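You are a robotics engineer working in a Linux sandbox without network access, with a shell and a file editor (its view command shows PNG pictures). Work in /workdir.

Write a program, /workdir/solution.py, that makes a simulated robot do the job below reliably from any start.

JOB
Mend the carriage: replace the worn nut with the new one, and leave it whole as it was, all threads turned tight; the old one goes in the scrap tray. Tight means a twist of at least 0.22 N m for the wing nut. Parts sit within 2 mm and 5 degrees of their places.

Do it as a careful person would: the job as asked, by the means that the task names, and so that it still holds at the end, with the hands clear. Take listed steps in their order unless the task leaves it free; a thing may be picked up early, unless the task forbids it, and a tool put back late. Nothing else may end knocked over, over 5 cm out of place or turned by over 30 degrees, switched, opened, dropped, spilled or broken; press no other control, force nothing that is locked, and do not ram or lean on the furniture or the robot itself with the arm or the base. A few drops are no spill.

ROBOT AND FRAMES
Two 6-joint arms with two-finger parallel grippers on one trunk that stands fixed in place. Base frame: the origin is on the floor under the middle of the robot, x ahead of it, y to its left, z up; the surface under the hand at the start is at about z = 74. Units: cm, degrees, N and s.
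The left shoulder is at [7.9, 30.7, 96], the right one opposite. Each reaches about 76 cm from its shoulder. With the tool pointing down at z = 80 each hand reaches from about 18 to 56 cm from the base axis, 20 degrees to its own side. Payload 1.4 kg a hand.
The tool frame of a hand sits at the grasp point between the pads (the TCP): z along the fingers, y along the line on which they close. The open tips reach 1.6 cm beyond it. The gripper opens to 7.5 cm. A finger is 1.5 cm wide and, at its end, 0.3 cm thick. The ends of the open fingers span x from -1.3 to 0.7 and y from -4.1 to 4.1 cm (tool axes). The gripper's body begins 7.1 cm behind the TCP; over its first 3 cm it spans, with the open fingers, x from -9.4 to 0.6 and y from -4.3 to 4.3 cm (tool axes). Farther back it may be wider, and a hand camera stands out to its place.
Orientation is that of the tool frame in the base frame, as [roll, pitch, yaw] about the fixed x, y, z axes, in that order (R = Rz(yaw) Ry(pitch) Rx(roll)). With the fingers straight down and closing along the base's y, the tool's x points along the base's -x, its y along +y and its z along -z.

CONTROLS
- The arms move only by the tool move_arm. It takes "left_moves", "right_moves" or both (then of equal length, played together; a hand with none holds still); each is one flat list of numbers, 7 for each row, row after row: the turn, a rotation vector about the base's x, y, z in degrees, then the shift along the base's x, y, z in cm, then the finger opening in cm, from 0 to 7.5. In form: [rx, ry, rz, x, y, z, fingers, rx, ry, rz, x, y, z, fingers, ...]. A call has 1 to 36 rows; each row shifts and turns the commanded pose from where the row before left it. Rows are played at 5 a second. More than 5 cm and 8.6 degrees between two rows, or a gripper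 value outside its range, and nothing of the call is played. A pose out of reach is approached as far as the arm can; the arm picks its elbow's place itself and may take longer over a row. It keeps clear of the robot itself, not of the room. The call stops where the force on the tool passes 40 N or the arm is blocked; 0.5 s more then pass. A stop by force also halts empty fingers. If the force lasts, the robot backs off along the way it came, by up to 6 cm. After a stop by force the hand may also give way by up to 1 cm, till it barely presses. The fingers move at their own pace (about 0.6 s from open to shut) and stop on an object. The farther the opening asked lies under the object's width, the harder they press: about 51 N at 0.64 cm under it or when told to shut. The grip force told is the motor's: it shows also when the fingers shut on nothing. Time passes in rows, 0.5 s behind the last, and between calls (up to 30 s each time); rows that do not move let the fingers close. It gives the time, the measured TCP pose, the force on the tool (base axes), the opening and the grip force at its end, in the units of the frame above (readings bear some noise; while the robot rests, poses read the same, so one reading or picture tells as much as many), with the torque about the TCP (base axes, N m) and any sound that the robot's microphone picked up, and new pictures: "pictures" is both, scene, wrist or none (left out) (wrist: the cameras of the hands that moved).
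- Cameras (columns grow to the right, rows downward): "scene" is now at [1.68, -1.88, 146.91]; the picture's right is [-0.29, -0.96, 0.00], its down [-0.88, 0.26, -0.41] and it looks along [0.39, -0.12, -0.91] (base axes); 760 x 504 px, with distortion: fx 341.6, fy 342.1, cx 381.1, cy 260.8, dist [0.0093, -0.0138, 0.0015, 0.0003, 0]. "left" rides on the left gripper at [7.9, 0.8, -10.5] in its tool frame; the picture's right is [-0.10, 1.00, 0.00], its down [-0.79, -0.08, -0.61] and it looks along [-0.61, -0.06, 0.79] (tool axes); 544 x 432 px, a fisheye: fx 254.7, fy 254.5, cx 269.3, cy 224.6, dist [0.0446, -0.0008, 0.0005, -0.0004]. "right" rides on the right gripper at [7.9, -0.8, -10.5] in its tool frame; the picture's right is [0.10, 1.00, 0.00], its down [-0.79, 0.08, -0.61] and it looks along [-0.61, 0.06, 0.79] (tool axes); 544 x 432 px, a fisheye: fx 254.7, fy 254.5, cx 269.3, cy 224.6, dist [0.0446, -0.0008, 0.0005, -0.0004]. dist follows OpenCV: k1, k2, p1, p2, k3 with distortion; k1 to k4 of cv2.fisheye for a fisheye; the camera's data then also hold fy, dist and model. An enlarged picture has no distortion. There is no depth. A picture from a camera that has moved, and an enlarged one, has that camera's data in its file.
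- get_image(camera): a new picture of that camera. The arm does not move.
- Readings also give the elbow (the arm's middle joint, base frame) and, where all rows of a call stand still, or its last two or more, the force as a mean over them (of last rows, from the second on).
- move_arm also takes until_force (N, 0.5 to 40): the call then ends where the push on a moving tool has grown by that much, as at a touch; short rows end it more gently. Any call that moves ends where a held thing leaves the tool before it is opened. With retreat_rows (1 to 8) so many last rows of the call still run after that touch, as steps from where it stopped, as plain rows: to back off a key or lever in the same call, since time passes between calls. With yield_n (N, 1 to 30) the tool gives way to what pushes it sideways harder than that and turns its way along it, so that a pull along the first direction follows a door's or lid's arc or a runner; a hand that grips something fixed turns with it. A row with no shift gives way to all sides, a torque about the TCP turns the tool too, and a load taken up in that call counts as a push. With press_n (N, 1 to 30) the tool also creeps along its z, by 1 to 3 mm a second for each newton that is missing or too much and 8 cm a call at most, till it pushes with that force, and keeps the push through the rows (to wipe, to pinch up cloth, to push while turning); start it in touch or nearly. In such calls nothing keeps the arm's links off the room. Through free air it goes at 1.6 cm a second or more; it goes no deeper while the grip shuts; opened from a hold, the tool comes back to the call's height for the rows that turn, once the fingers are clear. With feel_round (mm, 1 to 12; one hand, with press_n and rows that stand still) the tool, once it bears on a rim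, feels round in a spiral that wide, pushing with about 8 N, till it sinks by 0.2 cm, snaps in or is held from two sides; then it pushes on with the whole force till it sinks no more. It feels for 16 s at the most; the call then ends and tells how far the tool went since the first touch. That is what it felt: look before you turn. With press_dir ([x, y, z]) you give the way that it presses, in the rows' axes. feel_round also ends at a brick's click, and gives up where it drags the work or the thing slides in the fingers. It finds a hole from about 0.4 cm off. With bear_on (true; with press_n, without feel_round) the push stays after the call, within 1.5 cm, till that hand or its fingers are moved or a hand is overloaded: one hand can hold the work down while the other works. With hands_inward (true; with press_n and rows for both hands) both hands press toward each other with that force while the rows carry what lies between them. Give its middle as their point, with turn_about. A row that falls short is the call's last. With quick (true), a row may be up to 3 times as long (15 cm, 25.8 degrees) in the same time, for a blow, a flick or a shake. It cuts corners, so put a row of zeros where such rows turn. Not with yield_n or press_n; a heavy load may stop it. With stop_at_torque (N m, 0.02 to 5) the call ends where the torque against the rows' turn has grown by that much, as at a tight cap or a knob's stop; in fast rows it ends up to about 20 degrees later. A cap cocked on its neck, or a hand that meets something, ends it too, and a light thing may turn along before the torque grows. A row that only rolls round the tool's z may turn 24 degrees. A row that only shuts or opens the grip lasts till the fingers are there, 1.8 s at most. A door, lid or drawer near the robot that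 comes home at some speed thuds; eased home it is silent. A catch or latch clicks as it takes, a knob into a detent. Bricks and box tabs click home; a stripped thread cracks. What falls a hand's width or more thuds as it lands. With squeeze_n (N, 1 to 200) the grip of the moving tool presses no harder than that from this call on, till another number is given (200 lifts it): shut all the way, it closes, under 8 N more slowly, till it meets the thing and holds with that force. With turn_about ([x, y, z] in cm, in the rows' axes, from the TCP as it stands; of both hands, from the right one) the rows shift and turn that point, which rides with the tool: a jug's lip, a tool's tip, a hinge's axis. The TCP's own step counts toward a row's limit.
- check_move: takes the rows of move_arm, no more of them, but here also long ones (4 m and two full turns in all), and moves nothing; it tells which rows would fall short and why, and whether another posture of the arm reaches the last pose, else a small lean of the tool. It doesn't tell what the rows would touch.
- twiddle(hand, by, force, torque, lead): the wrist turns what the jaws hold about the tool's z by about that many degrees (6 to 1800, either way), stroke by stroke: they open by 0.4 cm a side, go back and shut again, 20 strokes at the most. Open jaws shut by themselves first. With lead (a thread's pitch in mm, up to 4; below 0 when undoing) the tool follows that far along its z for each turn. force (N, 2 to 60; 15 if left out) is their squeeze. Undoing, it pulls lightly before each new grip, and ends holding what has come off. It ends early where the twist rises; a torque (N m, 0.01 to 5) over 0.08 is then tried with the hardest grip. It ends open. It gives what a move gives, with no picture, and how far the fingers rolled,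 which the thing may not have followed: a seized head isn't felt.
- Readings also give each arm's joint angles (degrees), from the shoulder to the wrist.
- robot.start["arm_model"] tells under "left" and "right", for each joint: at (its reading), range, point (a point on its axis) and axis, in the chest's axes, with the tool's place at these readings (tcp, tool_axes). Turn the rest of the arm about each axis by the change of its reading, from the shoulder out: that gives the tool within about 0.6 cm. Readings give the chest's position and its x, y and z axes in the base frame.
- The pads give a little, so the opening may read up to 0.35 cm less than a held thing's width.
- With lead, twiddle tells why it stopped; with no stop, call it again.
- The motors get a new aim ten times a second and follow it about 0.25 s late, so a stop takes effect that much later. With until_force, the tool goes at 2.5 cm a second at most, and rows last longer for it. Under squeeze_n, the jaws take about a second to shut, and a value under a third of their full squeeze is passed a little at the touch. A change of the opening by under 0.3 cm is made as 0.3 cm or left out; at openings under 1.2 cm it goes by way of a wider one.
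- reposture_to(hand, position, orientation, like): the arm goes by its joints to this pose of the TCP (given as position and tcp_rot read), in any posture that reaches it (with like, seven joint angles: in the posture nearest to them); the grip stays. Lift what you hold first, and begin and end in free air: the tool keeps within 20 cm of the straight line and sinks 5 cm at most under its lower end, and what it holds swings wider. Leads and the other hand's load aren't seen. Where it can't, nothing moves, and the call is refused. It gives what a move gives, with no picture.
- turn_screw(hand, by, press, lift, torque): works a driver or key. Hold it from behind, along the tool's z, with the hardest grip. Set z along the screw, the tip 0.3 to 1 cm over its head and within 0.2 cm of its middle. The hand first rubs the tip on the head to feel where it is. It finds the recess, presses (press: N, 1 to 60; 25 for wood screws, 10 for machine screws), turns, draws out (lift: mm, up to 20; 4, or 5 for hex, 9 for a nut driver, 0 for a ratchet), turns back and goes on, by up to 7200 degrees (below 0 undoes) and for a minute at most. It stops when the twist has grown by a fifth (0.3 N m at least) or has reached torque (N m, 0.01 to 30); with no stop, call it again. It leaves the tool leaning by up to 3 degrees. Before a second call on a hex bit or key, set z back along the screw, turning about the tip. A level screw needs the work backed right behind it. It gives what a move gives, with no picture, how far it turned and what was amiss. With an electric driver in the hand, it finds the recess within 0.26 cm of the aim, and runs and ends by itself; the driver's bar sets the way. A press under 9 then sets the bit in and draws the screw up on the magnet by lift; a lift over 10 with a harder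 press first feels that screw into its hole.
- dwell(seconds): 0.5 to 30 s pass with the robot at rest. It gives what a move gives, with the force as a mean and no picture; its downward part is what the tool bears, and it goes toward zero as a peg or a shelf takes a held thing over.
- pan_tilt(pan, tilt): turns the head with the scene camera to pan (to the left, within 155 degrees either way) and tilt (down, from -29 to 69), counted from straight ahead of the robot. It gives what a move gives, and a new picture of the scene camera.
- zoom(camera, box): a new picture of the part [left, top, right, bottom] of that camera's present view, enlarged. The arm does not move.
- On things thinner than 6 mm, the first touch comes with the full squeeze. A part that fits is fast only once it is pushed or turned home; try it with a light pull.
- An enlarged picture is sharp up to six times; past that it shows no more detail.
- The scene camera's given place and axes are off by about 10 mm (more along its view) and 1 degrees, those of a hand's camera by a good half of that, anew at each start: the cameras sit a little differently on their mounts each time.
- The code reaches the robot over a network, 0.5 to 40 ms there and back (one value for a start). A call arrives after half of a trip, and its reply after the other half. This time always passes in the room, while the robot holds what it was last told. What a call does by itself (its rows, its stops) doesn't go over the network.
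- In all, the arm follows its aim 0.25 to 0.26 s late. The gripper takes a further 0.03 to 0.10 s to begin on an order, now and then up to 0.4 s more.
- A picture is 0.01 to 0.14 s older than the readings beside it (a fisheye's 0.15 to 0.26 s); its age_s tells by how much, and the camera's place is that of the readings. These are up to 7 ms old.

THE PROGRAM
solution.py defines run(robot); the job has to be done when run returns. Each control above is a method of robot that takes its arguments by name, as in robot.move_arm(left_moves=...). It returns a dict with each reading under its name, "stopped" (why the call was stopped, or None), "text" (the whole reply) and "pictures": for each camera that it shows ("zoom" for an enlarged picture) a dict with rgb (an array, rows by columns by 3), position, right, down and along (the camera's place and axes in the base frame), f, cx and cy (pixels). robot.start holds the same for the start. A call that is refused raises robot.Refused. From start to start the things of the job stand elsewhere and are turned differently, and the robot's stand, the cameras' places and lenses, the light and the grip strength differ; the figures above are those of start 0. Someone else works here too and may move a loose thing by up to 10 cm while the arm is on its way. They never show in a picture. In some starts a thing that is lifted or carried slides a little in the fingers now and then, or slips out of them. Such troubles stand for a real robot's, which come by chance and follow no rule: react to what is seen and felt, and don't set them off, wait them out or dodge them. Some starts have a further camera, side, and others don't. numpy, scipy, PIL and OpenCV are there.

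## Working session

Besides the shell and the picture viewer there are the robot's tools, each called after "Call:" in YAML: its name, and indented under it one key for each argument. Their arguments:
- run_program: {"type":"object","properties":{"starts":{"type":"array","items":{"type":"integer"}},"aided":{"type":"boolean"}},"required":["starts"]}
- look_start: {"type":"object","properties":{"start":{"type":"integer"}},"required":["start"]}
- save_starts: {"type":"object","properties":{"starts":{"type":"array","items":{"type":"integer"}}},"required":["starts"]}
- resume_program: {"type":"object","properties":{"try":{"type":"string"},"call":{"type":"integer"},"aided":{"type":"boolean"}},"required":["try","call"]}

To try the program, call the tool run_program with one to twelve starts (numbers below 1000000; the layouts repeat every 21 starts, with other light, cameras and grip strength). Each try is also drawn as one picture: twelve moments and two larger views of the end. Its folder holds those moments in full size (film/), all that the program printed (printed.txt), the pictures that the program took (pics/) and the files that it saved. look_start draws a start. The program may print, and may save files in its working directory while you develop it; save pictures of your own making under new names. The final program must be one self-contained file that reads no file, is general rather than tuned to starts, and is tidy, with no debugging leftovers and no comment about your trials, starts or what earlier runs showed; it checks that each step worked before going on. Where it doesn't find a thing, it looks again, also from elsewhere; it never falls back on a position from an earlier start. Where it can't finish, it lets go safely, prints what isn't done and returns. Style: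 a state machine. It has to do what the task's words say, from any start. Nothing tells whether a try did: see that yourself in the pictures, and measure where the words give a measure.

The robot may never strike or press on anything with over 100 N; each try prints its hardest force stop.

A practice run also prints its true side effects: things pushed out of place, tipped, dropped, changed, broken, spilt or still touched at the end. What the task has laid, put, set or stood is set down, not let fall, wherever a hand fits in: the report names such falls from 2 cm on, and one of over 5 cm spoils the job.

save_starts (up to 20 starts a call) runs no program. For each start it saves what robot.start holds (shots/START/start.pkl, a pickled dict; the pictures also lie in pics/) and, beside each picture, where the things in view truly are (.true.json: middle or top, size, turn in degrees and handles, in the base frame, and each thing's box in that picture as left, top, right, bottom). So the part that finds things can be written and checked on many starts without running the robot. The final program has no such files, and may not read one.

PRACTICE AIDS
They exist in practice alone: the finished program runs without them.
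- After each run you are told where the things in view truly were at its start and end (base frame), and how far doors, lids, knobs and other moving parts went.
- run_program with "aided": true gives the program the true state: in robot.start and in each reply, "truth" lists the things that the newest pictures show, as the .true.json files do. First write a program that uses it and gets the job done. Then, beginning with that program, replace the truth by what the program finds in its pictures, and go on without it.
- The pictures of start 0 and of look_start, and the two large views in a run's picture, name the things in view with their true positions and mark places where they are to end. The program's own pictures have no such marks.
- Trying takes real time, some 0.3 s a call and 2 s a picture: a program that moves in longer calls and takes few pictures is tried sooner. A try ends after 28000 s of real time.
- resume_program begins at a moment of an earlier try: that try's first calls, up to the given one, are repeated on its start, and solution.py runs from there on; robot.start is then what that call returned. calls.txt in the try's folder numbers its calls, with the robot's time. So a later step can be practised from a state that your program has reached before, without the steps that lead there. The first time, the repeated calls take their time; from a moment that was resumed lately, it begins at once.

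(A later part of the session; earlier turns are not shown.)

Call:
run_program:
  starts: [504,505,506,507,508,509,510,511,512,513,514,515]

```text
start 504: the program ran to its end; ended at 1501 s after 1047 calls; force stops 0; side effects: none; picture: runs/075_start504/film.png
truly, at the start (base frame, cm): new nut middle [62.6, -0.2, 76.0], turned -75.0 degrees; keeper plate middle [48.5, -8.0, 78.4], turned -90.0 degrees; wing nut middle [48.5, -1.6, 79.9], turned -90.0 degrees; wing nut middle [48.5, -14.4, 79.9], turned -90.0 degrees; worn nut middle [48.5, -8.0, 79.2], turned -90.0 degrees; scrap tray top [51.0, -44.0, 74.4], turned -93.0 degrees; scrap tray middle [51.0, -44.0, 75.4], turned -93.0 degrees
truly, at the end (base frame, cm): new nut middle [48.5, -8.0, 79.2], turned -90.0 degrees; keeper plate middle [48.5, -7.9, 78.4], turned -90.0 degrees; wing nut middle [48.5, -1.6, 79.9], turned -173.0 degrees; wing nut middle [48.5, -14.4, 79.9], turned 162.0 degrees; worn nut middle [51.2, -44.1, 76.4], turned -133.0 degrees; scrap tray top [51.0, -44.0, 74.4], turned -93.0 degrees; scrap tray middle [51.0, -44.0, 75.4], turned -93.0 degrees
take_off_plate: the right arm was stopped: stopped in row 3 (right hand): the held thing left the tool; the commanded pose is now the measured one
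recover: the keeper plate slipped out of the fingers
take_off_plate: the grip on the keeper plate missed
scrap_worn_nut: the worn nut did not come up with the hand

start 505: the program ran to its end; ended at 1566 s after 1152 calls; force stops 0; side effects: none; picture: runs/075_start505/film.png
truly, at the start (base frame, cm): new nut middle [50.1, 30.9, 76.0], turned -16.0 degrees; keeper plate middle [48.5, -8.0, 78.4], turned -90.0 degrees; wing nut middle [48.5, -1.6, 79.9], turned -90.0 degrees; wing nut middle [48.5, -14.4, 79.9], turned -90.0 degrees; worn nut middle [48.5, -8.0, 79.2], turned -90.0 degrees; scrap tray top [51.0, -44.0, 74.4], turned -93.0 degrees; scrap tray middle [51.0, -44.0, 75.4], turned -93.0 degrees
truly, at the end (base frame, cm): new nut middle [48.5, -8.1, 79.2], turned -90.0 degrees; keeper plate middle [48.5, -8.0, 78.4], turned -90.0 degrees; wing nut middle [48.5, -1.6, 79.9], turned -177.0 degrees; wing nut middle [48.5, -14.4, 79.9], turned 160.0 degrees; worn nut middle [51.5, -44.1, 76.4], turned -140.0 degrees; scrap tray top [51.0, -44.0, 74.4], turned -93.0 degrees; scrap tray middle [51.0, -44.0, 75.4], turned -93.0 degrees
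put_on_plate: the right arm was stopped: stopped in row 4 (right hand): the held thing left the tool; the commanded pose is now the measured one
recover: the keeper plate slipped out of the fingers

start 506: the program ran to its end; ended at 1330 s after 931 calls; force stops 0; side effects: none; picture: runs/075_start506/film.png
truly, at the start (base frame, cm): new nut middle [63.4, 18.4, 76.0], turned -161.0 degrees; keeper plate middle [48.5, -3.0, 78.4], turned -90.0 degrees; wing nut middle [48.5, 3.4, 79.9], turned -90.0 degrees; wing nut middle [48.5, -9.4, 79.9], turned -90.0 degrees; worn nut middle [48.5, -3.0, 79.2], turned -90.0 degrees; scrap tray top [51.0, -39.0, 74.4], turned -93.0 degrees; scrap tray middle [51.0, -39.0, 75.4], turned -93.0 degrees
truly, at the end (base frame, cm): new nut middle [48.5, -3.1, 79.2], turned -91.0 degrees; keeper plate middle [48.6, -3.0, 78.4], turned -90.0 degrees; wing nut middle [48.5, 3.4, 79.9], turned -48.0 degrees; wing nut middle [48.5, -9.4, 79.9], turned 161.0 degrees; worn nut middle [51.4, -39.1, 76.4], turned -127.0 degrees; scrap tray top [51.0, -39.0, 74.4], turned -93.0 degrees; scrap tray middle [51.0, -39.0, 75.4], turned -93.0 degrees
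seat_new_nut: the new nut is not where it was

start 507: the program ran to its end; ended at 1319 s after 890 calls; force stops 0; side effects: none; picture: runs/075_start507/film.png
truly, at the start (base frame, cm): new nut middle [52.7, 20.8, 76.0], turned -151.0 degrees; keeper plate middle [48.5, -3.0, 78.4], turned -90.0 degrees; wing nut middle [48.5, 3.4, 79.9], turned -90.0 degrees; wing nut middle [48.5, -9.4, 79.9], turned -90.0 degrees; worn nut middle [48.5, -3.0, 79.2], turned -90.0 degrees; scrap tray top [51.0, -39.0, 74.4], turned -93.0 degrees; scrap tray middle [51.0, -39.0, 75.4], turned -93.0 degrees
truly, at the end (base frame, cm): new nut middle [48.5, -3.1, 79.2], turned -90.0 degrees; keeper plate middle [48.6, -3.1, 78.4], turned -90.0 degrees; wing nut middle [48.5, 3.4, 79.9], turned -47.0 degrees; wing nut middle [48.5, -9.4, 79.9], turned 158.0 degrees; worn nut middle [51.4, -39.1, 76.4], turned -122.0 degrees; scrap tray top [51.0, -39.0, 74.4], turned -93.0 degrees; scrap tray middle [51.0, -39.0, 75.4], turned -93.0 degrees

start 508: the program ran to its end; ended at 1419 s after 982 calls; force stops 0; side effects: none; picture: runs/075_start508/film.png
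truly, at the start (base frame, cm): new nut middle [34.4, 23.9, 76.0], turned -9.0 degrees; keeper plate middle [48.5, 12.0, 78.4], turned -90.0 degrees; wing nut middle [48.5, 18.4, 79.9], turned -90.0 degrees; wing nut middle [48.5, 5.6, 79.9], turned -90.0 degrees; worn nut middle [48.5, 12.0, 79.2], turned -90.0 degrees; scrap tray top [51.0, -24.0, 74.4], turned -93.0 degrees; scrap tray middle [51.0, -24.0, 75.4], turned -93.0 degrees; leaflet middle [70.8, 26.0, 87.3], turned -89.0 degrees
truly, at the end (base frame, cm): new nut middle [48.5, 12.0, 79.2], turned -91.0 degrees; keeper plate middle [48.5, 11.9, 78.4], turned -90.0 degrees; wing nut middle [48.5, 18.4, 79.9], turned -49.0 degrees; wing nut middle [48.5, 5.6, 79.9], turned -56.0 degrees; worn nut middle [51.7, -24.0, 76.4], turned -120.0 degrees; scrap tray top [51.0, -24.0, 74.4], turned -93.0 degrees; scrap tray middle [51.0, -24.0, 75.4], turned -93.0 degrees

start 509: the program ran to its end; ended at 1406 s after 993 calls; force stops 0; side effects: none; picture: runs/075_start509/film.png
truly, at the start (base frame, cm): new nut middle [51.8, 33.1, 76.0], turned -32.0 degrees; keeper plate middle [48.5, 2.0, 78.4], turned -90.0 degrees; wing nut middle [48.5, 8.4, 79.9], turned -90.0 degrees; wing nut middle [48.5, -4.4, 79.9], turned -90.0 degrees; worn nut middle [48.5, 2.0, 79.2], turned -90.0 degrees; scrap tray top [51.0, -34.0, 74.4], turned -93.0 degrees; scrap tray middle [51.0, -34.0, 75.4], turned -93.0 degrees
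truly, at the end (base frame, cm): new nut middle [48.5, 1.9, 79.2], turned -90.0 degrees; keeper plate middle [48.5, 2.0, 78.4], turned -90.0 degrees; wing nut middle [48.5, 8.4, 79.9], turned -51.0 degrees; wing nut middle [48.5, -4.4, 79.9], turned 161.0 degrees; worn nut middle [51.7, -34.0, 76.4], turned -132.0 degrees; scrap tray top [51.0, -34.0, 74.4], turned -93.0 degrees; scrap tray middle [51.0, -34.0, 75.4], turned -93.0 degrees
put_on_plate: the keeper plate is not where it was

start 510: the program ran to its end; ended at 1391 s after 1014 calls; force stops 0; side effects: none; picture: runs/075_start510/film.png
truly, at the start (base frame, cm): new nut middle [61.5, 14.6, 76.0], turned -122.0 degrees; keeper plate middle [48.5, 12.0, 78.4], turned -90.0 degrees; wing nut middle [48.5, 18.4, 79.9], turned -90.0 degrees; wing nut middle [48.5, 5.6, 79.9], turned -90.0 degrees; worn nut middle [48.5, 12.0, 79.2], turned -90.0 degrees; scrap tray top [51.0, -24.0, 74.4], turned -93.0 degrees; scrap tray middle [51.0, -24.0, 75.4], turned -93.0 degrees
truly, at the end (base frame, cm): new nut middle [48.5, 11.9, 79.2], turned -90.0 degrees; keeper plate middle [48.5, 11.9, 78.4], turned -90.0 degrees; wing nut middle [48.5, 18.4, 79.9], turned -39.0 degrees; wing nut middle [48.5, 5.6, 79.9], turned -60.0 degrees; worn nut middle [52.2, -24.0, 76.4], turned -132.0 degrees; scrap tray top [51.0, -24.0, 74.4], turned -93.0 degrees; scrap tray middle [51.0, -24.0, 75.4], turned -93.0 degrees

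start 511: the program ran to its end; ended at 1376 s after 980 calls; force stops 0; side effects: none; picture: runs/075_start511/film.png
truly, at the start (base frame, cm): new nut middle [51.3, 31.3, 76.0], turned 41.0 degrees; keeper plate middle [48.5, 12.0, 78.4], turned -90.0 degrees; wing nut middle [48.5, 18.4, 79.9], turned -90.0 degrees; wing nut middle [48.5, 5.6, 79.9], turned -90.0 degrees; worn nut middle [48.5, 12.0, 79.2], turned -90.0 degrees; scrap tray top [51.0, -24.0, 74.4], turned -93.0 degrees; scrap tray middle [51.0, -24.0, 75.4], turned -93.0 degrees
truly, at the end (base frame, cm): new nut middle [48.5, 12.0, 79.2], turned 90.0 degrees; keeper plate middle [48.5, 12.1, 78.4], turned -90.0 degrees; wing nut middle [48.5, 18.4, 79.9], turned -50.0 degrees; wing nut middle [48.5, 5.6, 79.9], turned -64.0 degrees; worn nut middle [52.0, -23.9, 76.4], turned -127.0 degrees; scrap tray top [51.0, -24.0, 74.4], turned -93.0 degrees; scrap tray middle [51.0, -24.0, 75.4], turned -93.0 degrees

start 512: the program ran to its end; ended at 1396 s after 919 calls; force stops 0; side effects: none; picture: runs/075_start512/film.png
truly, at the start (base frame, cm): new nut middle [43.2, 28.9, 76.0], turned -153.0 degrees; keeper plate middle [48.5, 2.0, 78.4], turned -90.0 degrees; wing nut middle [48.5, 8.4, 79.9], turned -90.0 degrees; wing nut middle [48.5, -4.4, 79.9], turned -90.0 degrees; worn nut middle [48.5, 2.0, 79.2], turned -90.0 degrees; scrap tray top [51.0, -34.0, 74.4], turned -93.0 degrees; scrap tray middle [51.0, -34.0, 75.4], turned -93.0 degrees; leaflet middle [72.1, 9.7, 87.3], turned -88.0 degrees
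truly, at the end (base frame, cm): new nut middle [48.5, 2.1, 79.2], turned -90.0 degrees; keeper plate middle [48.5, 2.1, 78.4], turned -90.0 degrees; wing nut middle [48.5, 8.4, 79.9], turned -47.0 degrees; wing nut middle [48.5, -4.4, 79.9], turned 158.0 degrees; worn nut middle [51.5, -34.2, 76.4], turned -124.0 degrees; scrap tray top [51.0, -34.0, 74.4], turned -93.0 degrees; scrap tray middle [51.0, -34.0, 75.4], turned -93.0 degrees

start 513: the program ran to its end; ended at 1498 s after 1033 calls; force stops 0; side effects: none; picture: runs/075_start513/film.png
truly, at the start (base frame, cm): new nut middle [40.8, 19.5, 76.0], turned 40.0 degrees; keeper plate middle [53.5, 17.0, 78.4], turned -90.0 degrees; wing nut middle [53.5, 23.4, 79.9], turned -90.0 degrees; wing nut middle [53.5, 10.6, 79.9], turned -90.0 degrees; worn nut middle [53.5, 17.0, 79.2], turned -90.0 degrees; scrap tray top [56.0, -19.0, 74.4], turned -93.0 degrees; scrap tray middle [56.0, -19.0, 75.4], turned -93.0 degrees
truly, at the end (base frame, cm): new nut middle [53.5, 17.0, 79.2], turned 90.0 degrees; keeper plate middle [53.5, 17.0, 78.4], turned -90.0 degrees; wing nut middle [53.5, 23.4, 79.9], turned -38.0 degrees; wing nut middle [53.5, 10.6, 79.9], turned -57.0 degrees; worn nut middle [56.5, -19.0, 76.4], turned -123.0 degrees; scrap tray top [56.0, -19.0, 74.4], turned -93.0 degrees; scrap tray middle [56.0, -19.0, 75.4], turned -93.0 degrees
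scrap_worn_nut: the right arm was stopped: stopped in row 7 (right hand): the held thing left the tool; the commanded pose is now the measured one
recover: the worn nut slipped out of the fingers

start 514: the program ran to its end; ended at 1405 s after 1000 calls; force stops 0; side effects: none; picture: runs/075_start514/film.png
truly, at the start (base frame, cm): new nut middle [34.6, 28.8, 76.0], turned 73.0 degrees; keeper plate middle [48.5, 12.0, 78.4], turned -90.0 degrees; wing nut middle [48.5, 18.4, 79.9], turned -90.0 degrees; wing nut middle [48.5, 5.6, 79.9], turned -90.0 degrees; worn nut middle [48.5, 12.0, 79.2], turned -90.0 degrees; scrap tray top [51.0, -24.0, 74.4], turned -93.0 degrees; scrap tray middle [51.0, -24.0, 75.4], turned -93.0 degrees
truly, at the end (base frame, cm): new nut middle [48.5, 12.0, 79.2], turned 90.0 degrees; keeper plate middle [48.4, 12.0, 78.4], turned -90.0 degrees; wing nut middle [48.5, 18.4, 79.9], turned -50.0 degrees; wing nut middle [48.5, 5.6, 79.9], turned -67.0 degrees; worn nut middle [51.8, -24.1, 76.4], turned -124.0 degrees; scrap tray top [51.0, -24.0, 74.4], turned -93.0 degrees; scrap tray middle [51.0, -24.0, 75.4], turned -93.0 degrees

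start 515: the program ran to its end; ended at 1567 s after 1121 calls; force stops 0; side effects: none; picture: runs/075_start515/film.png
truly, at the start (base frame, cm): new nut middle [34.2, 20.6, 76.0], turned 153.0 degrees; keeper plate middle [53.5, 17.0, 78.4], turned -90.0 degrees; wing nut middle [53.5, 23.4, 79.9], turned -90.0 degrees; wing nut middle [53.5, 10.6, 79.9], turned -90.0 degrees; worn nut middle [53.5, 17.0, 79.2], turned -90.0 degrees; scrap tray top [56.0, -19.0, 74.4], turned -93.0 degrees; scrap tray middle [56.0, -19.0, 75.4], turned -93.0 degrees
truly, at the end (base frame, cm): new nut middle [53.5, 17.0, 79.2], turned 89.0 degrees; keeper plate middle [53.5, 17.0, 78.4], turned -90.0 degrees; wing nut middle [53.5, 23.4, 79.9], turned -44.0 degrees; wing nut middle [53.5, 10.6, 79.9], turned -57.0 degrees; worn nut middle [56.2, -18.9, 76.4], turned -141.0 degrees; scrap tray top [56.0, -19.0, 74.4], turned -93.0 degrees; scrap tray middle [56.0, -19.0, 75.4], turned -93.0 degrees
seat_new_nut: the new nut is not where it was
```

```bash
cd /workdir; cat /tmp/lastpics2.py; python3 /tmp/lastpics2.py 075 4
```

```text
import glob,os,cv2,numpy as np,sys
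ims=[]
for d in sorted(glob.glob('runs/%s_start*'%sys.argv[1])):
    fs=sorted(glob.glob(d+'/pics/*.png'),key=lambda f:int(os.path.basename(f).split('_')[0]))
    im=cv2.imread(fs[-int(sys.argv[2])]); im=cv2.resize(im,(480,400),interpolation=cv2.INTER_AREA)
    cv2.putText(im,d.split('start')[1],(5,22),0,.8,(0,255,255),2); ims.append(im)
while len(ims)%4: ims.append(np.zeros_like(ims[0]))
cv2.imwrite('pics/last2.png',np.vstack([np.hstack(ims[i:i+4]) for i in range(0,len(ims),4)]))
```

View /workdir/pics/last2.png

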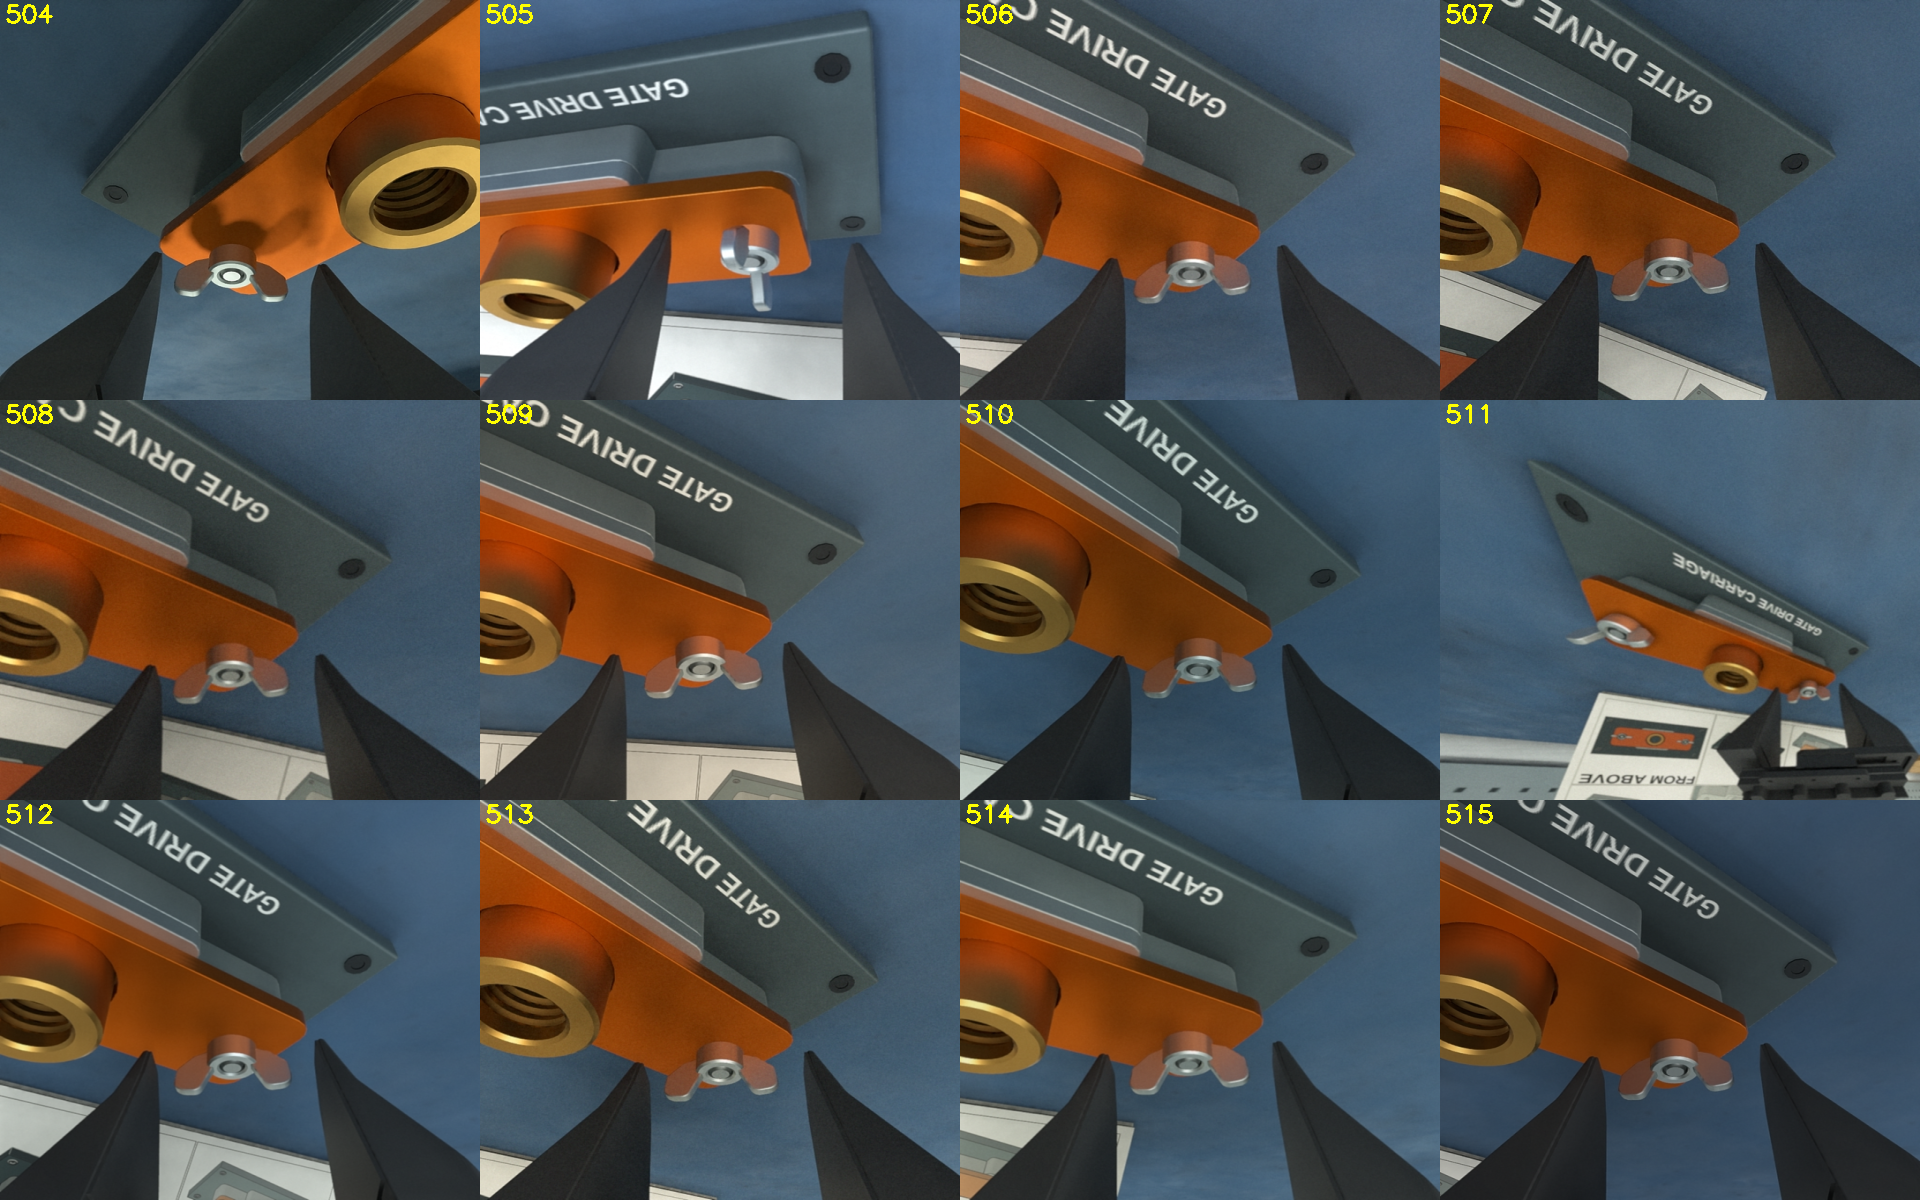

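Call:
run_program:
  starts: [443,516,517,518,519,520,521,522,523,524,525,527]

```text
start 443: the program ran to its end; ended at 1388 s after 980 calls; force stops 0; side effects: none; picture: runs/076_start443/film.png
truly, at the start (base frame, cm): new nut middle [63.4, 18.4, 76.0], turned -161.0 degrees; keeper plate middle [48.5, -3.0, 78.4], turned -90.0 degrees; wing nut middle [48.5, 3.4, 79.9], turned -90.0 degrees; wing nut middle [48.5, -9.4, 79.9], turned -90.0 degrees; worn nut middle [48.5, -3.0, 79.2], turned -90.0 degrees; scrap tray top [51.0, -39.0, 74.4], turned -93.0 degrees; scrap tray middle [51.0, -39.0, 75.4], turned -93.0 degrees
truly, at the end (base frame, cm): new nut middle [48.5, -3.0, 79.2], turned 91.0 degrees; keeper plate middle [48.4, -3.0, 78.4], turned -90.0 degrees; wing nut middle [48.5, 3.4, 79.9], turned -50.0 degrees; wing nut middle [48.5, -9.4, 79.9], turned 159.0 degrees; worn nut middle [51.4, -39.2, 76.4], turned -122.0 degrees; scrap tray top [51.0, -39.0, 74.4], turned -93.0 degrees; scrap tray middle [51.0, -39.0, 75.4], turned -93.0 degrees

start 516: the program ran to its end; ended at 1428 s after 981 calls; force stops 0; side effects: none; picture: runs/076_start516/film.png
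truly, at the start (base frame, cm): new nut middle [28.2, 19.8, 76.0], turned 6.0 degrees; keeper plate middle [48.5, 12.0, 78.4], turned -90.0 degrees; wing nut middle [48.5, 18.4, 79.9], turned -90.0 degrees; wing nut middle [48.5, 5.6, 79.9], turned -90.0 degrees; worn nut middle [48.5, 12.0, 79.2], turned -90.0 degrees; scrap tray top [51.0, -24.0, 74.4], turned -93.0 degrees; scrap tray middle [51.0, -24.0, 75.4], turned -93.0 degrees
truly, at the end (base frame, cm): new nut middle [48.5, 12.0, 79.2], turned 90.0 degrees; keeper plate middle [48.5, 11.9, 78.4], turned -90.0 degrees; wing nut middle [48.5, 18.4, 79.9], turned -49.0 degrees; wing nut middle [48.5, 5.6, 79.9], turned -61.0 degrees; worn nut middle [52.0, -23.9, 76.4], turned -116.0 degrees; scrap tray top [51.0, -24.0, 74.4], turned -93.0 degrees; scrap tray middle [51.0, -24.0, 75.4], turned -93.0 degrees
put_on_plate: the keeper plate is not where it was

start 517: the program ran to its end; ended at 1348 s after 944 calls; force stops 0; side effects: none; picture: runs/076_start517/film.png
truly, at the start (base frame, cm): new nut middle [58.5, 35.0, 76.0], turned -6.0 degrees; keeper plate middle [48.5, 2.0, 78.4], turned -90.0 degrees; wing nut middle [48.5, 8.4, 79.9], turned -90.0 degrees; wing nut middle [48.5, -4.4, 79.9], turned -90.0 degrees; worn nut middle [48.5, 2.0, 79.2], turned -90.0 degrees; scrap tray top [51.0, -34.0, 74.4], turned -93.0 degrees; scrap tray middle [51.0, -34.0, 75.4], turned -93.0 degrees
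truly, at the end (base frame, cm): new nut middle [48.5, 2.0, 79.2], turned -90.0 degrees; keeper plate middle [48.5, 2.0, 78.4], turned -90.0 degrees; wing nut middle [48.5, 8.4, 79.9], turned -50.0 degrees; wing nut middle [48.5, -4.4, 79.9], turned 164.0 degrees; worn nut middle [51.6, -34.0, 76.4], turned -126.0 degrees; scrap tray top [51.0, -34.0, 74.4], turned -93.0 degrees; scrap tray middle [51.0, -34.0, 75.4], turned -93.0 degrees

start 518: the program ran to its end; ended at 1328 s after 915 calls; force stops 0; side effects: none; picture: runs/076_start518/film.png
truly, at the start (base frame, cm): new nut middle [47.1, 25.3, 76.0], turned -157.0 degrees; keeper plate middle [48.5, 2.0, 78.4], turned -90.0 degrees; wing nut middle [48.5, 8.4, 79.9], turned -90.0 degrees; wing nut middle [48.5, -4.4, 79.9], turned -90.0 degrees; worn nut middle [48.5, 2.0, 79.2], turned -90.0 degrees; scrap tray top [51.0, -34.0, 74.4], turned -93.0 degrees; scrap tray middle [51.0, -34.0, 75.4], turned -93.0 degrees
truly, at the end (base frame, cm): new nut middle [48.5, 2.0, 79.2], turned -90.0 degrees; keeper plate middle [48.5, 2.0, 78.4], turned -90.0 degrees; wing nut middle [48.5, 8.4, 79.9], turned -42.0 degrees; wing nut middle [48.5, -4.4, 79.9], turned 157.0 degrees; worn nut middle [51.5, -34.1, 76.4], turned -123.0 degrees; scrap tray top [51.0, -34.0, 74.4], turned -93.0 degrees; scrap tray middle [51.0, -34.0, 75.4], turned -93.0 degrees

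start 519: the program ran to its end; ended at 1685 s after 1132 calls; force stops 0; side effects: none; picture: runs/076_start519/film.png
truly, at the start (base frame, cm): new nut middle [39.9, 21.6, 76.0], turned 148.0 degrees; keeper plate middle [53.5, 7.0, 78.4], turned -90.0 degrees; wing nut middle [53.5, 13.4, 79.9], turned -90.0 degrees; wing nut middle [53.5, 0.6, 79.9], turned -90.0 degrees; worn nut middle [53.5, 7.0, 79.2], turned -90.0 degrees; scrap tray top [56.0, -29.0, 74.4], turned -93.0 degrees; scrap tray middle [56.0, -29.0, 75.4], turned -93.0 degrees
truly, at the end (base frame, cm): new nut middle [53.5, 7.0, 79.2], turned 90.0 degrees; keeper plate middle [53.4, 7.0, 78.4], turned -90.0 degrees; wing nut middle [53.5, 13.4, 79.9], turned -48.0 degrees; wing nut middle [53.5, 0.6, 79.9], turned 9.0 degrees; worn nut middle [57.1, -29.0, 76.4], turned -126.0 degrees; scrap tray top [56.0, -29.0, 74.4], turned -93.0 degrees; scrap tray middle [56.0, -29.0, 75.4], turned -93.0 degrees

start 520: the program ran to its end; ended at 1370 s after 996 calls; force stops 0; side effects: none; picture: runs/076_start520/film.png
truly, at the start (base frame, cm): new nut middle [41.7, 32.1, 76.0], turned -178.0 degrees; keeper plate middle [48.5, 12.0, 78.4], turned -90.0 degrees; wing nut middle [48.5, 18.4, 79.9], turned -90.0 degrees; wing nut middle [48.5, 5.6, 79.9], turned -90.0 degrees; worn nut middle [48.5, 12.0, 79.2], turned -90.0 degrees; scrap tray top [51.0, -24.0, 74.4], turned -93.0 degrees; scrap tray middle [51.0, -24.0, 75.4], turned -93.0 degrees
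truly, at the end (base frame, cm): new nut middle [48.5, 12.1, 79.2], turned 90.0 degrees; keeper plate middle [48.5, 12.0, 78.4], turned -90.0 degrees; wing nut middle [48.5, 18.4, 79.9], turned -38.0 degrees; wing nut middle [48.5, 5.6, 79.9], turned -65.0 degrees; worn nut middle [52.1, -24.1, 76.4], turned -119.0 degrees; scrap tray top [51.0, -24.0, 74.4], turned -93.0 degrees; scrap tray middle [51.0, -24.0, 75.4], turned -93.0 degrees
seat_new_nut: the new nut is not where it was

start 521: the program ran to its end; ended at 1673 s after 1184 calls; force stops 0; side effects: none; picture: runs/076_start521/film.png
truly, at the start (base frame, cm): new nut middle [53.1, 32.8, 76.0], turned 135.0 degrees; keeper plate middle [53.5, 12.0, 78.4], turned -90.0 degrees; wing nut middle [53.5, 18.4, 79.9], turned -90.0 degrees; wing nut middle [53.5, 5.6, 79.9], turned -90.0 degrees; worn nut middle [53.5, 12.0, 79.2], turned -90.0 degrees; scrap tray top [56.0, -24.0, 74.4], turned -93.0 degrees; scrap tray middle [56.0, -24.0, 75.4], turned -93.0 degrees
truly, at the end (base frame, cm): new nut middle [53.5, 12.0, 79.2], turned 90.0 degrees; keeper plate middle [53.5, 12.0, 78.4], turned -89.0 degrees; wing nut middle [53.5, 18.4, 79.9], turned -55.0 degrees; wing nut middle [53.5, 5.6, 79.9], turned -69.0 degrees; worn nut middle [56.4, -23.9, 76.4], turned -134.0 degrees; scrap tray top [56.0, -24.0, 74.4], turned -93.0 degrees; scrap tray middle [56.0, -24.0, 75.4], turned -93.0 degrees
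seat_new_nut: the new nut is not where it was

start 522: the program ran to its end; ended at 1444 s after 997 calls; force stops 0; side effects: none; picture: runs/076_start522/film.png
truly, at the start (base frame, cm): new nut middle [60.4, 13.3, 76.0], turned 81.0 degrees; keeper plate middle [48.5, 12.0, 78.4], turned -90.0 degrees; wing nut middle [48.5, 18.4, 79.9], turned -90.0 degrees; wing nut middle [48.5, 5.6, 79.9], turned -90.0 degrees; worn nut middle [48.5, 12.0, 79.2], turned -90.0 degrees; scrap tray top [51.0, -24.0, 74.4], turned -93.0 degrees; scrap tray middle [51.0, -24.0, 75.4], turned -93.0 degrees
truly, at the end (base frame, cm): new nut middle [48.5, 12.1, 79.2], turned 90.0 degrees; keeper plate middle [48.5, 12.0, 78.4], turned -90.0 degrees; wing nut middle [48.5, 18.4, 79.9], turned -49.0 degrees; wing nut middle [48.5, 5.6, 79.9], turned -62.0 degrees; worn nut middle [52.0, -24.0, 76.4], turned -132.0 degrees; scrap tray top [51.0, -24.0, 74.4], turned -93.0 degrees; scrap tray middle [51.0, -24.0, 75.4], turned -93.0 degrees
take_off_wing_nuts: the left arm was stopped: stopped in row 10 (left hand): the held thing left the tool; the commanded pose is now the measured one
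recover: the wing nut slipped out of the fingers
seat_new_nut: the new nut is not where it was

start 523: the program ran to its end; ended at 1480 s after 1008 calls; force stops 0; side effects: none; picture: runs/076_start523/film.png
truly, at the start (base frame, cm): new nut middle [61.3, 17.4, 76.0], turned 74.0 degrees; keeper plate middle [48.5, -3.0, 78.4], turned -90.0 degrees; wing nut middle [48.5, 3.4, 79.9], turned -90.0 degrees; wing nut middle [48.5, -9.4, 79.9], turned -90.0 degrees; worn nut middle [48.5, -3.0, 79.2], turned -90.0 degrees; scrap tray top [51.0, -39.0, 74.4], turned -93.0 degrees; scrap tray middle [51.0, -39.0, 75.4], turned -93.0 degrees
truly, at the end (base frame, cm): new nut middle [48.5, -3.1, 79.2], turned 90.0 degrees; keeper plate middle [48.6, -3.0, 78.4], turned -90.0 degrees; wing nut middle [48.5, 3.4, 79.9], turned -48.0 degrees; wing nut middle [48.5, -9.4, 79.9], turned 164.0 degrees; worn nut middle [51.5, -39.2, 76.4], turned -127.0 degrees; scrap tray top [51.0, -39.0, 74.4], turned -93.0 degrees; scrap tray middle [51.0, -39.0, 75.4], turned -93.0 degrees
take_off_plate: the right arm was stopped: stopped in row 1 (right hand): the held thing left the tool; the commanded pose is now the measured one
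recover: the keeper plate slipped out of the fingers

start 524: the program ran to its end; ended at 1401 s after 977 calls; force stops 0; side effects: none; picture: runs/076_start524/film.png
truly, at the start (base frame, cm): new nut middle [43.0, 28.6, 76.0], turned -119.0 degrees; keeper plate middle [48.5, 2.0, 78.4], turned -90.0 degrees; wing nut middle [48.5, 8.4, 79.9], turned -90.0 degrees; wing nut middle [48.5, -4.4, 79.9], turned -90.0 degrees; worn nut middle [48.5, 2.0, 79.2], turned -90.0 degrees; scrap tray top [51.0, -34.0, 74.4], turned -93.0 degrees; scrap tray middle [51.0, -34.0, 75.4], turned -93.0 degrees
truly, at the end (base frame, cm): new nut middle [48.5, 2.0, 79.2], turned -90.0 degrees; keeper plate middle [48.5, 1.9, 78.4], turned -90.0 degrees; wing nut middle [48.5, 8.4, 79.9], turned -50.0 degrees; wing nut middle [48.5, -4.4, 79.9], turned 159.0 degrees; worn nut middle [51.5, -34.0, 76.4], turned -123.0 degrees; scrap tray top [51.0, -34.0, 74.4], turned -93.0 degrees; scrap tray middle [51.0, -34.0, 75.4], turned -93.0 degrees
seat_new_nut: the new nut is not where it was

start 525: the program ran to its end; ended at 1365 s after 956 calls; force stops 0; side effects: none; picture: runs/076_start525/film.png
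truly, at the start (base frame, cm): new nut middle [62.6, -0.2, 76.0], turned -75.0 degrees; keeper plate middle [48.5, -8.0, 78.4], turned -90.0 degrees; wing nut middle [48.5, -1.6, 79.9], turned -90.0 degrees; wing nut middle [48.5, -14.4, 79.9], turned -90.0 degrees; worn nut middle [48.5, -8.0, 79.2], turned -90.0 degrees; scrap tray top [51.0, -44.0, 74.4], turned -93.0 degrees; scrap tray middle [51.0, -44.0, 75.4], turned -93.0 degrees
truly, at the end (base frame, cm): new nut middle [48.5, -8.0, 79.2], turned -90.0 degrees; keeper plate middle [48.5, -8.0, 78.4], turned -90.0 degrees; wing nut middle [48.5, -1.6, 79.9], turned -172.0 degrees; wing nut middle [48.5, -14.4, 79.9], turned 160.0 degrees; worn nut middle [51.3, -44.2, 76.4], turned -140.0 degrees; scrap tray top [51.0, -44.0, 74.4], turned -93.0 degrees; scrap tray middle [51.0, -44.0, 75.4], turned -93.0 degrees

start 527: the program ran to its end; ended at 1391 s after 952 calls; force stops 0; side effects: none; picture: runs/076_start527/film.png
truly, at the start (base frame, cm): new nut middle [63.4, 18.4, 76.0], turned -161.0 degrees; keeper plate middle [48.5, -3.0, 78.4], turned -90.0 degrees; wing nut middle [48.5, 3.4, 79.9], turned -90.0 degrees; wing nut middle [48.5, -9.4, 79.9], turned -90.0 degrees; worn nut middle [48.5, -3.0, 79.2], turned -90.0 degrees; scrap tray top [51.0, -39.0, 74.4], turned -93.0 degrees; scrap tray middle [51.0, -39.0, 75.4], turned -93.0 degrees
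truly, at the end (base frame, cm): new nut middle [48.5, -3.1, 79.2], turned 90.0 degrees; keeper plate middle [48.6, -3.0, 78.4], turned -90.0 degrees; wing nut middle [48.5, 3.4, 79.9], turned -50.0 degrees; wing nut middle [48.5, -9.4, 79.9], turned 162.0 degrees; worn nut middle [51.5, -39.1, 76.4], turned -131.0 degrees; scrap tray top [51.0, -39.0, 74.4], turned -93.0 degrees; scrap tray middle [51.0, -39.0, 75.4], turned -93.0 degrees
seat_new_nut: the new nut did not come up with the hand
```

```bash
cd /workdir; python3 /tmp/lastpics2.py 076 4
```

```text
(no output)
```

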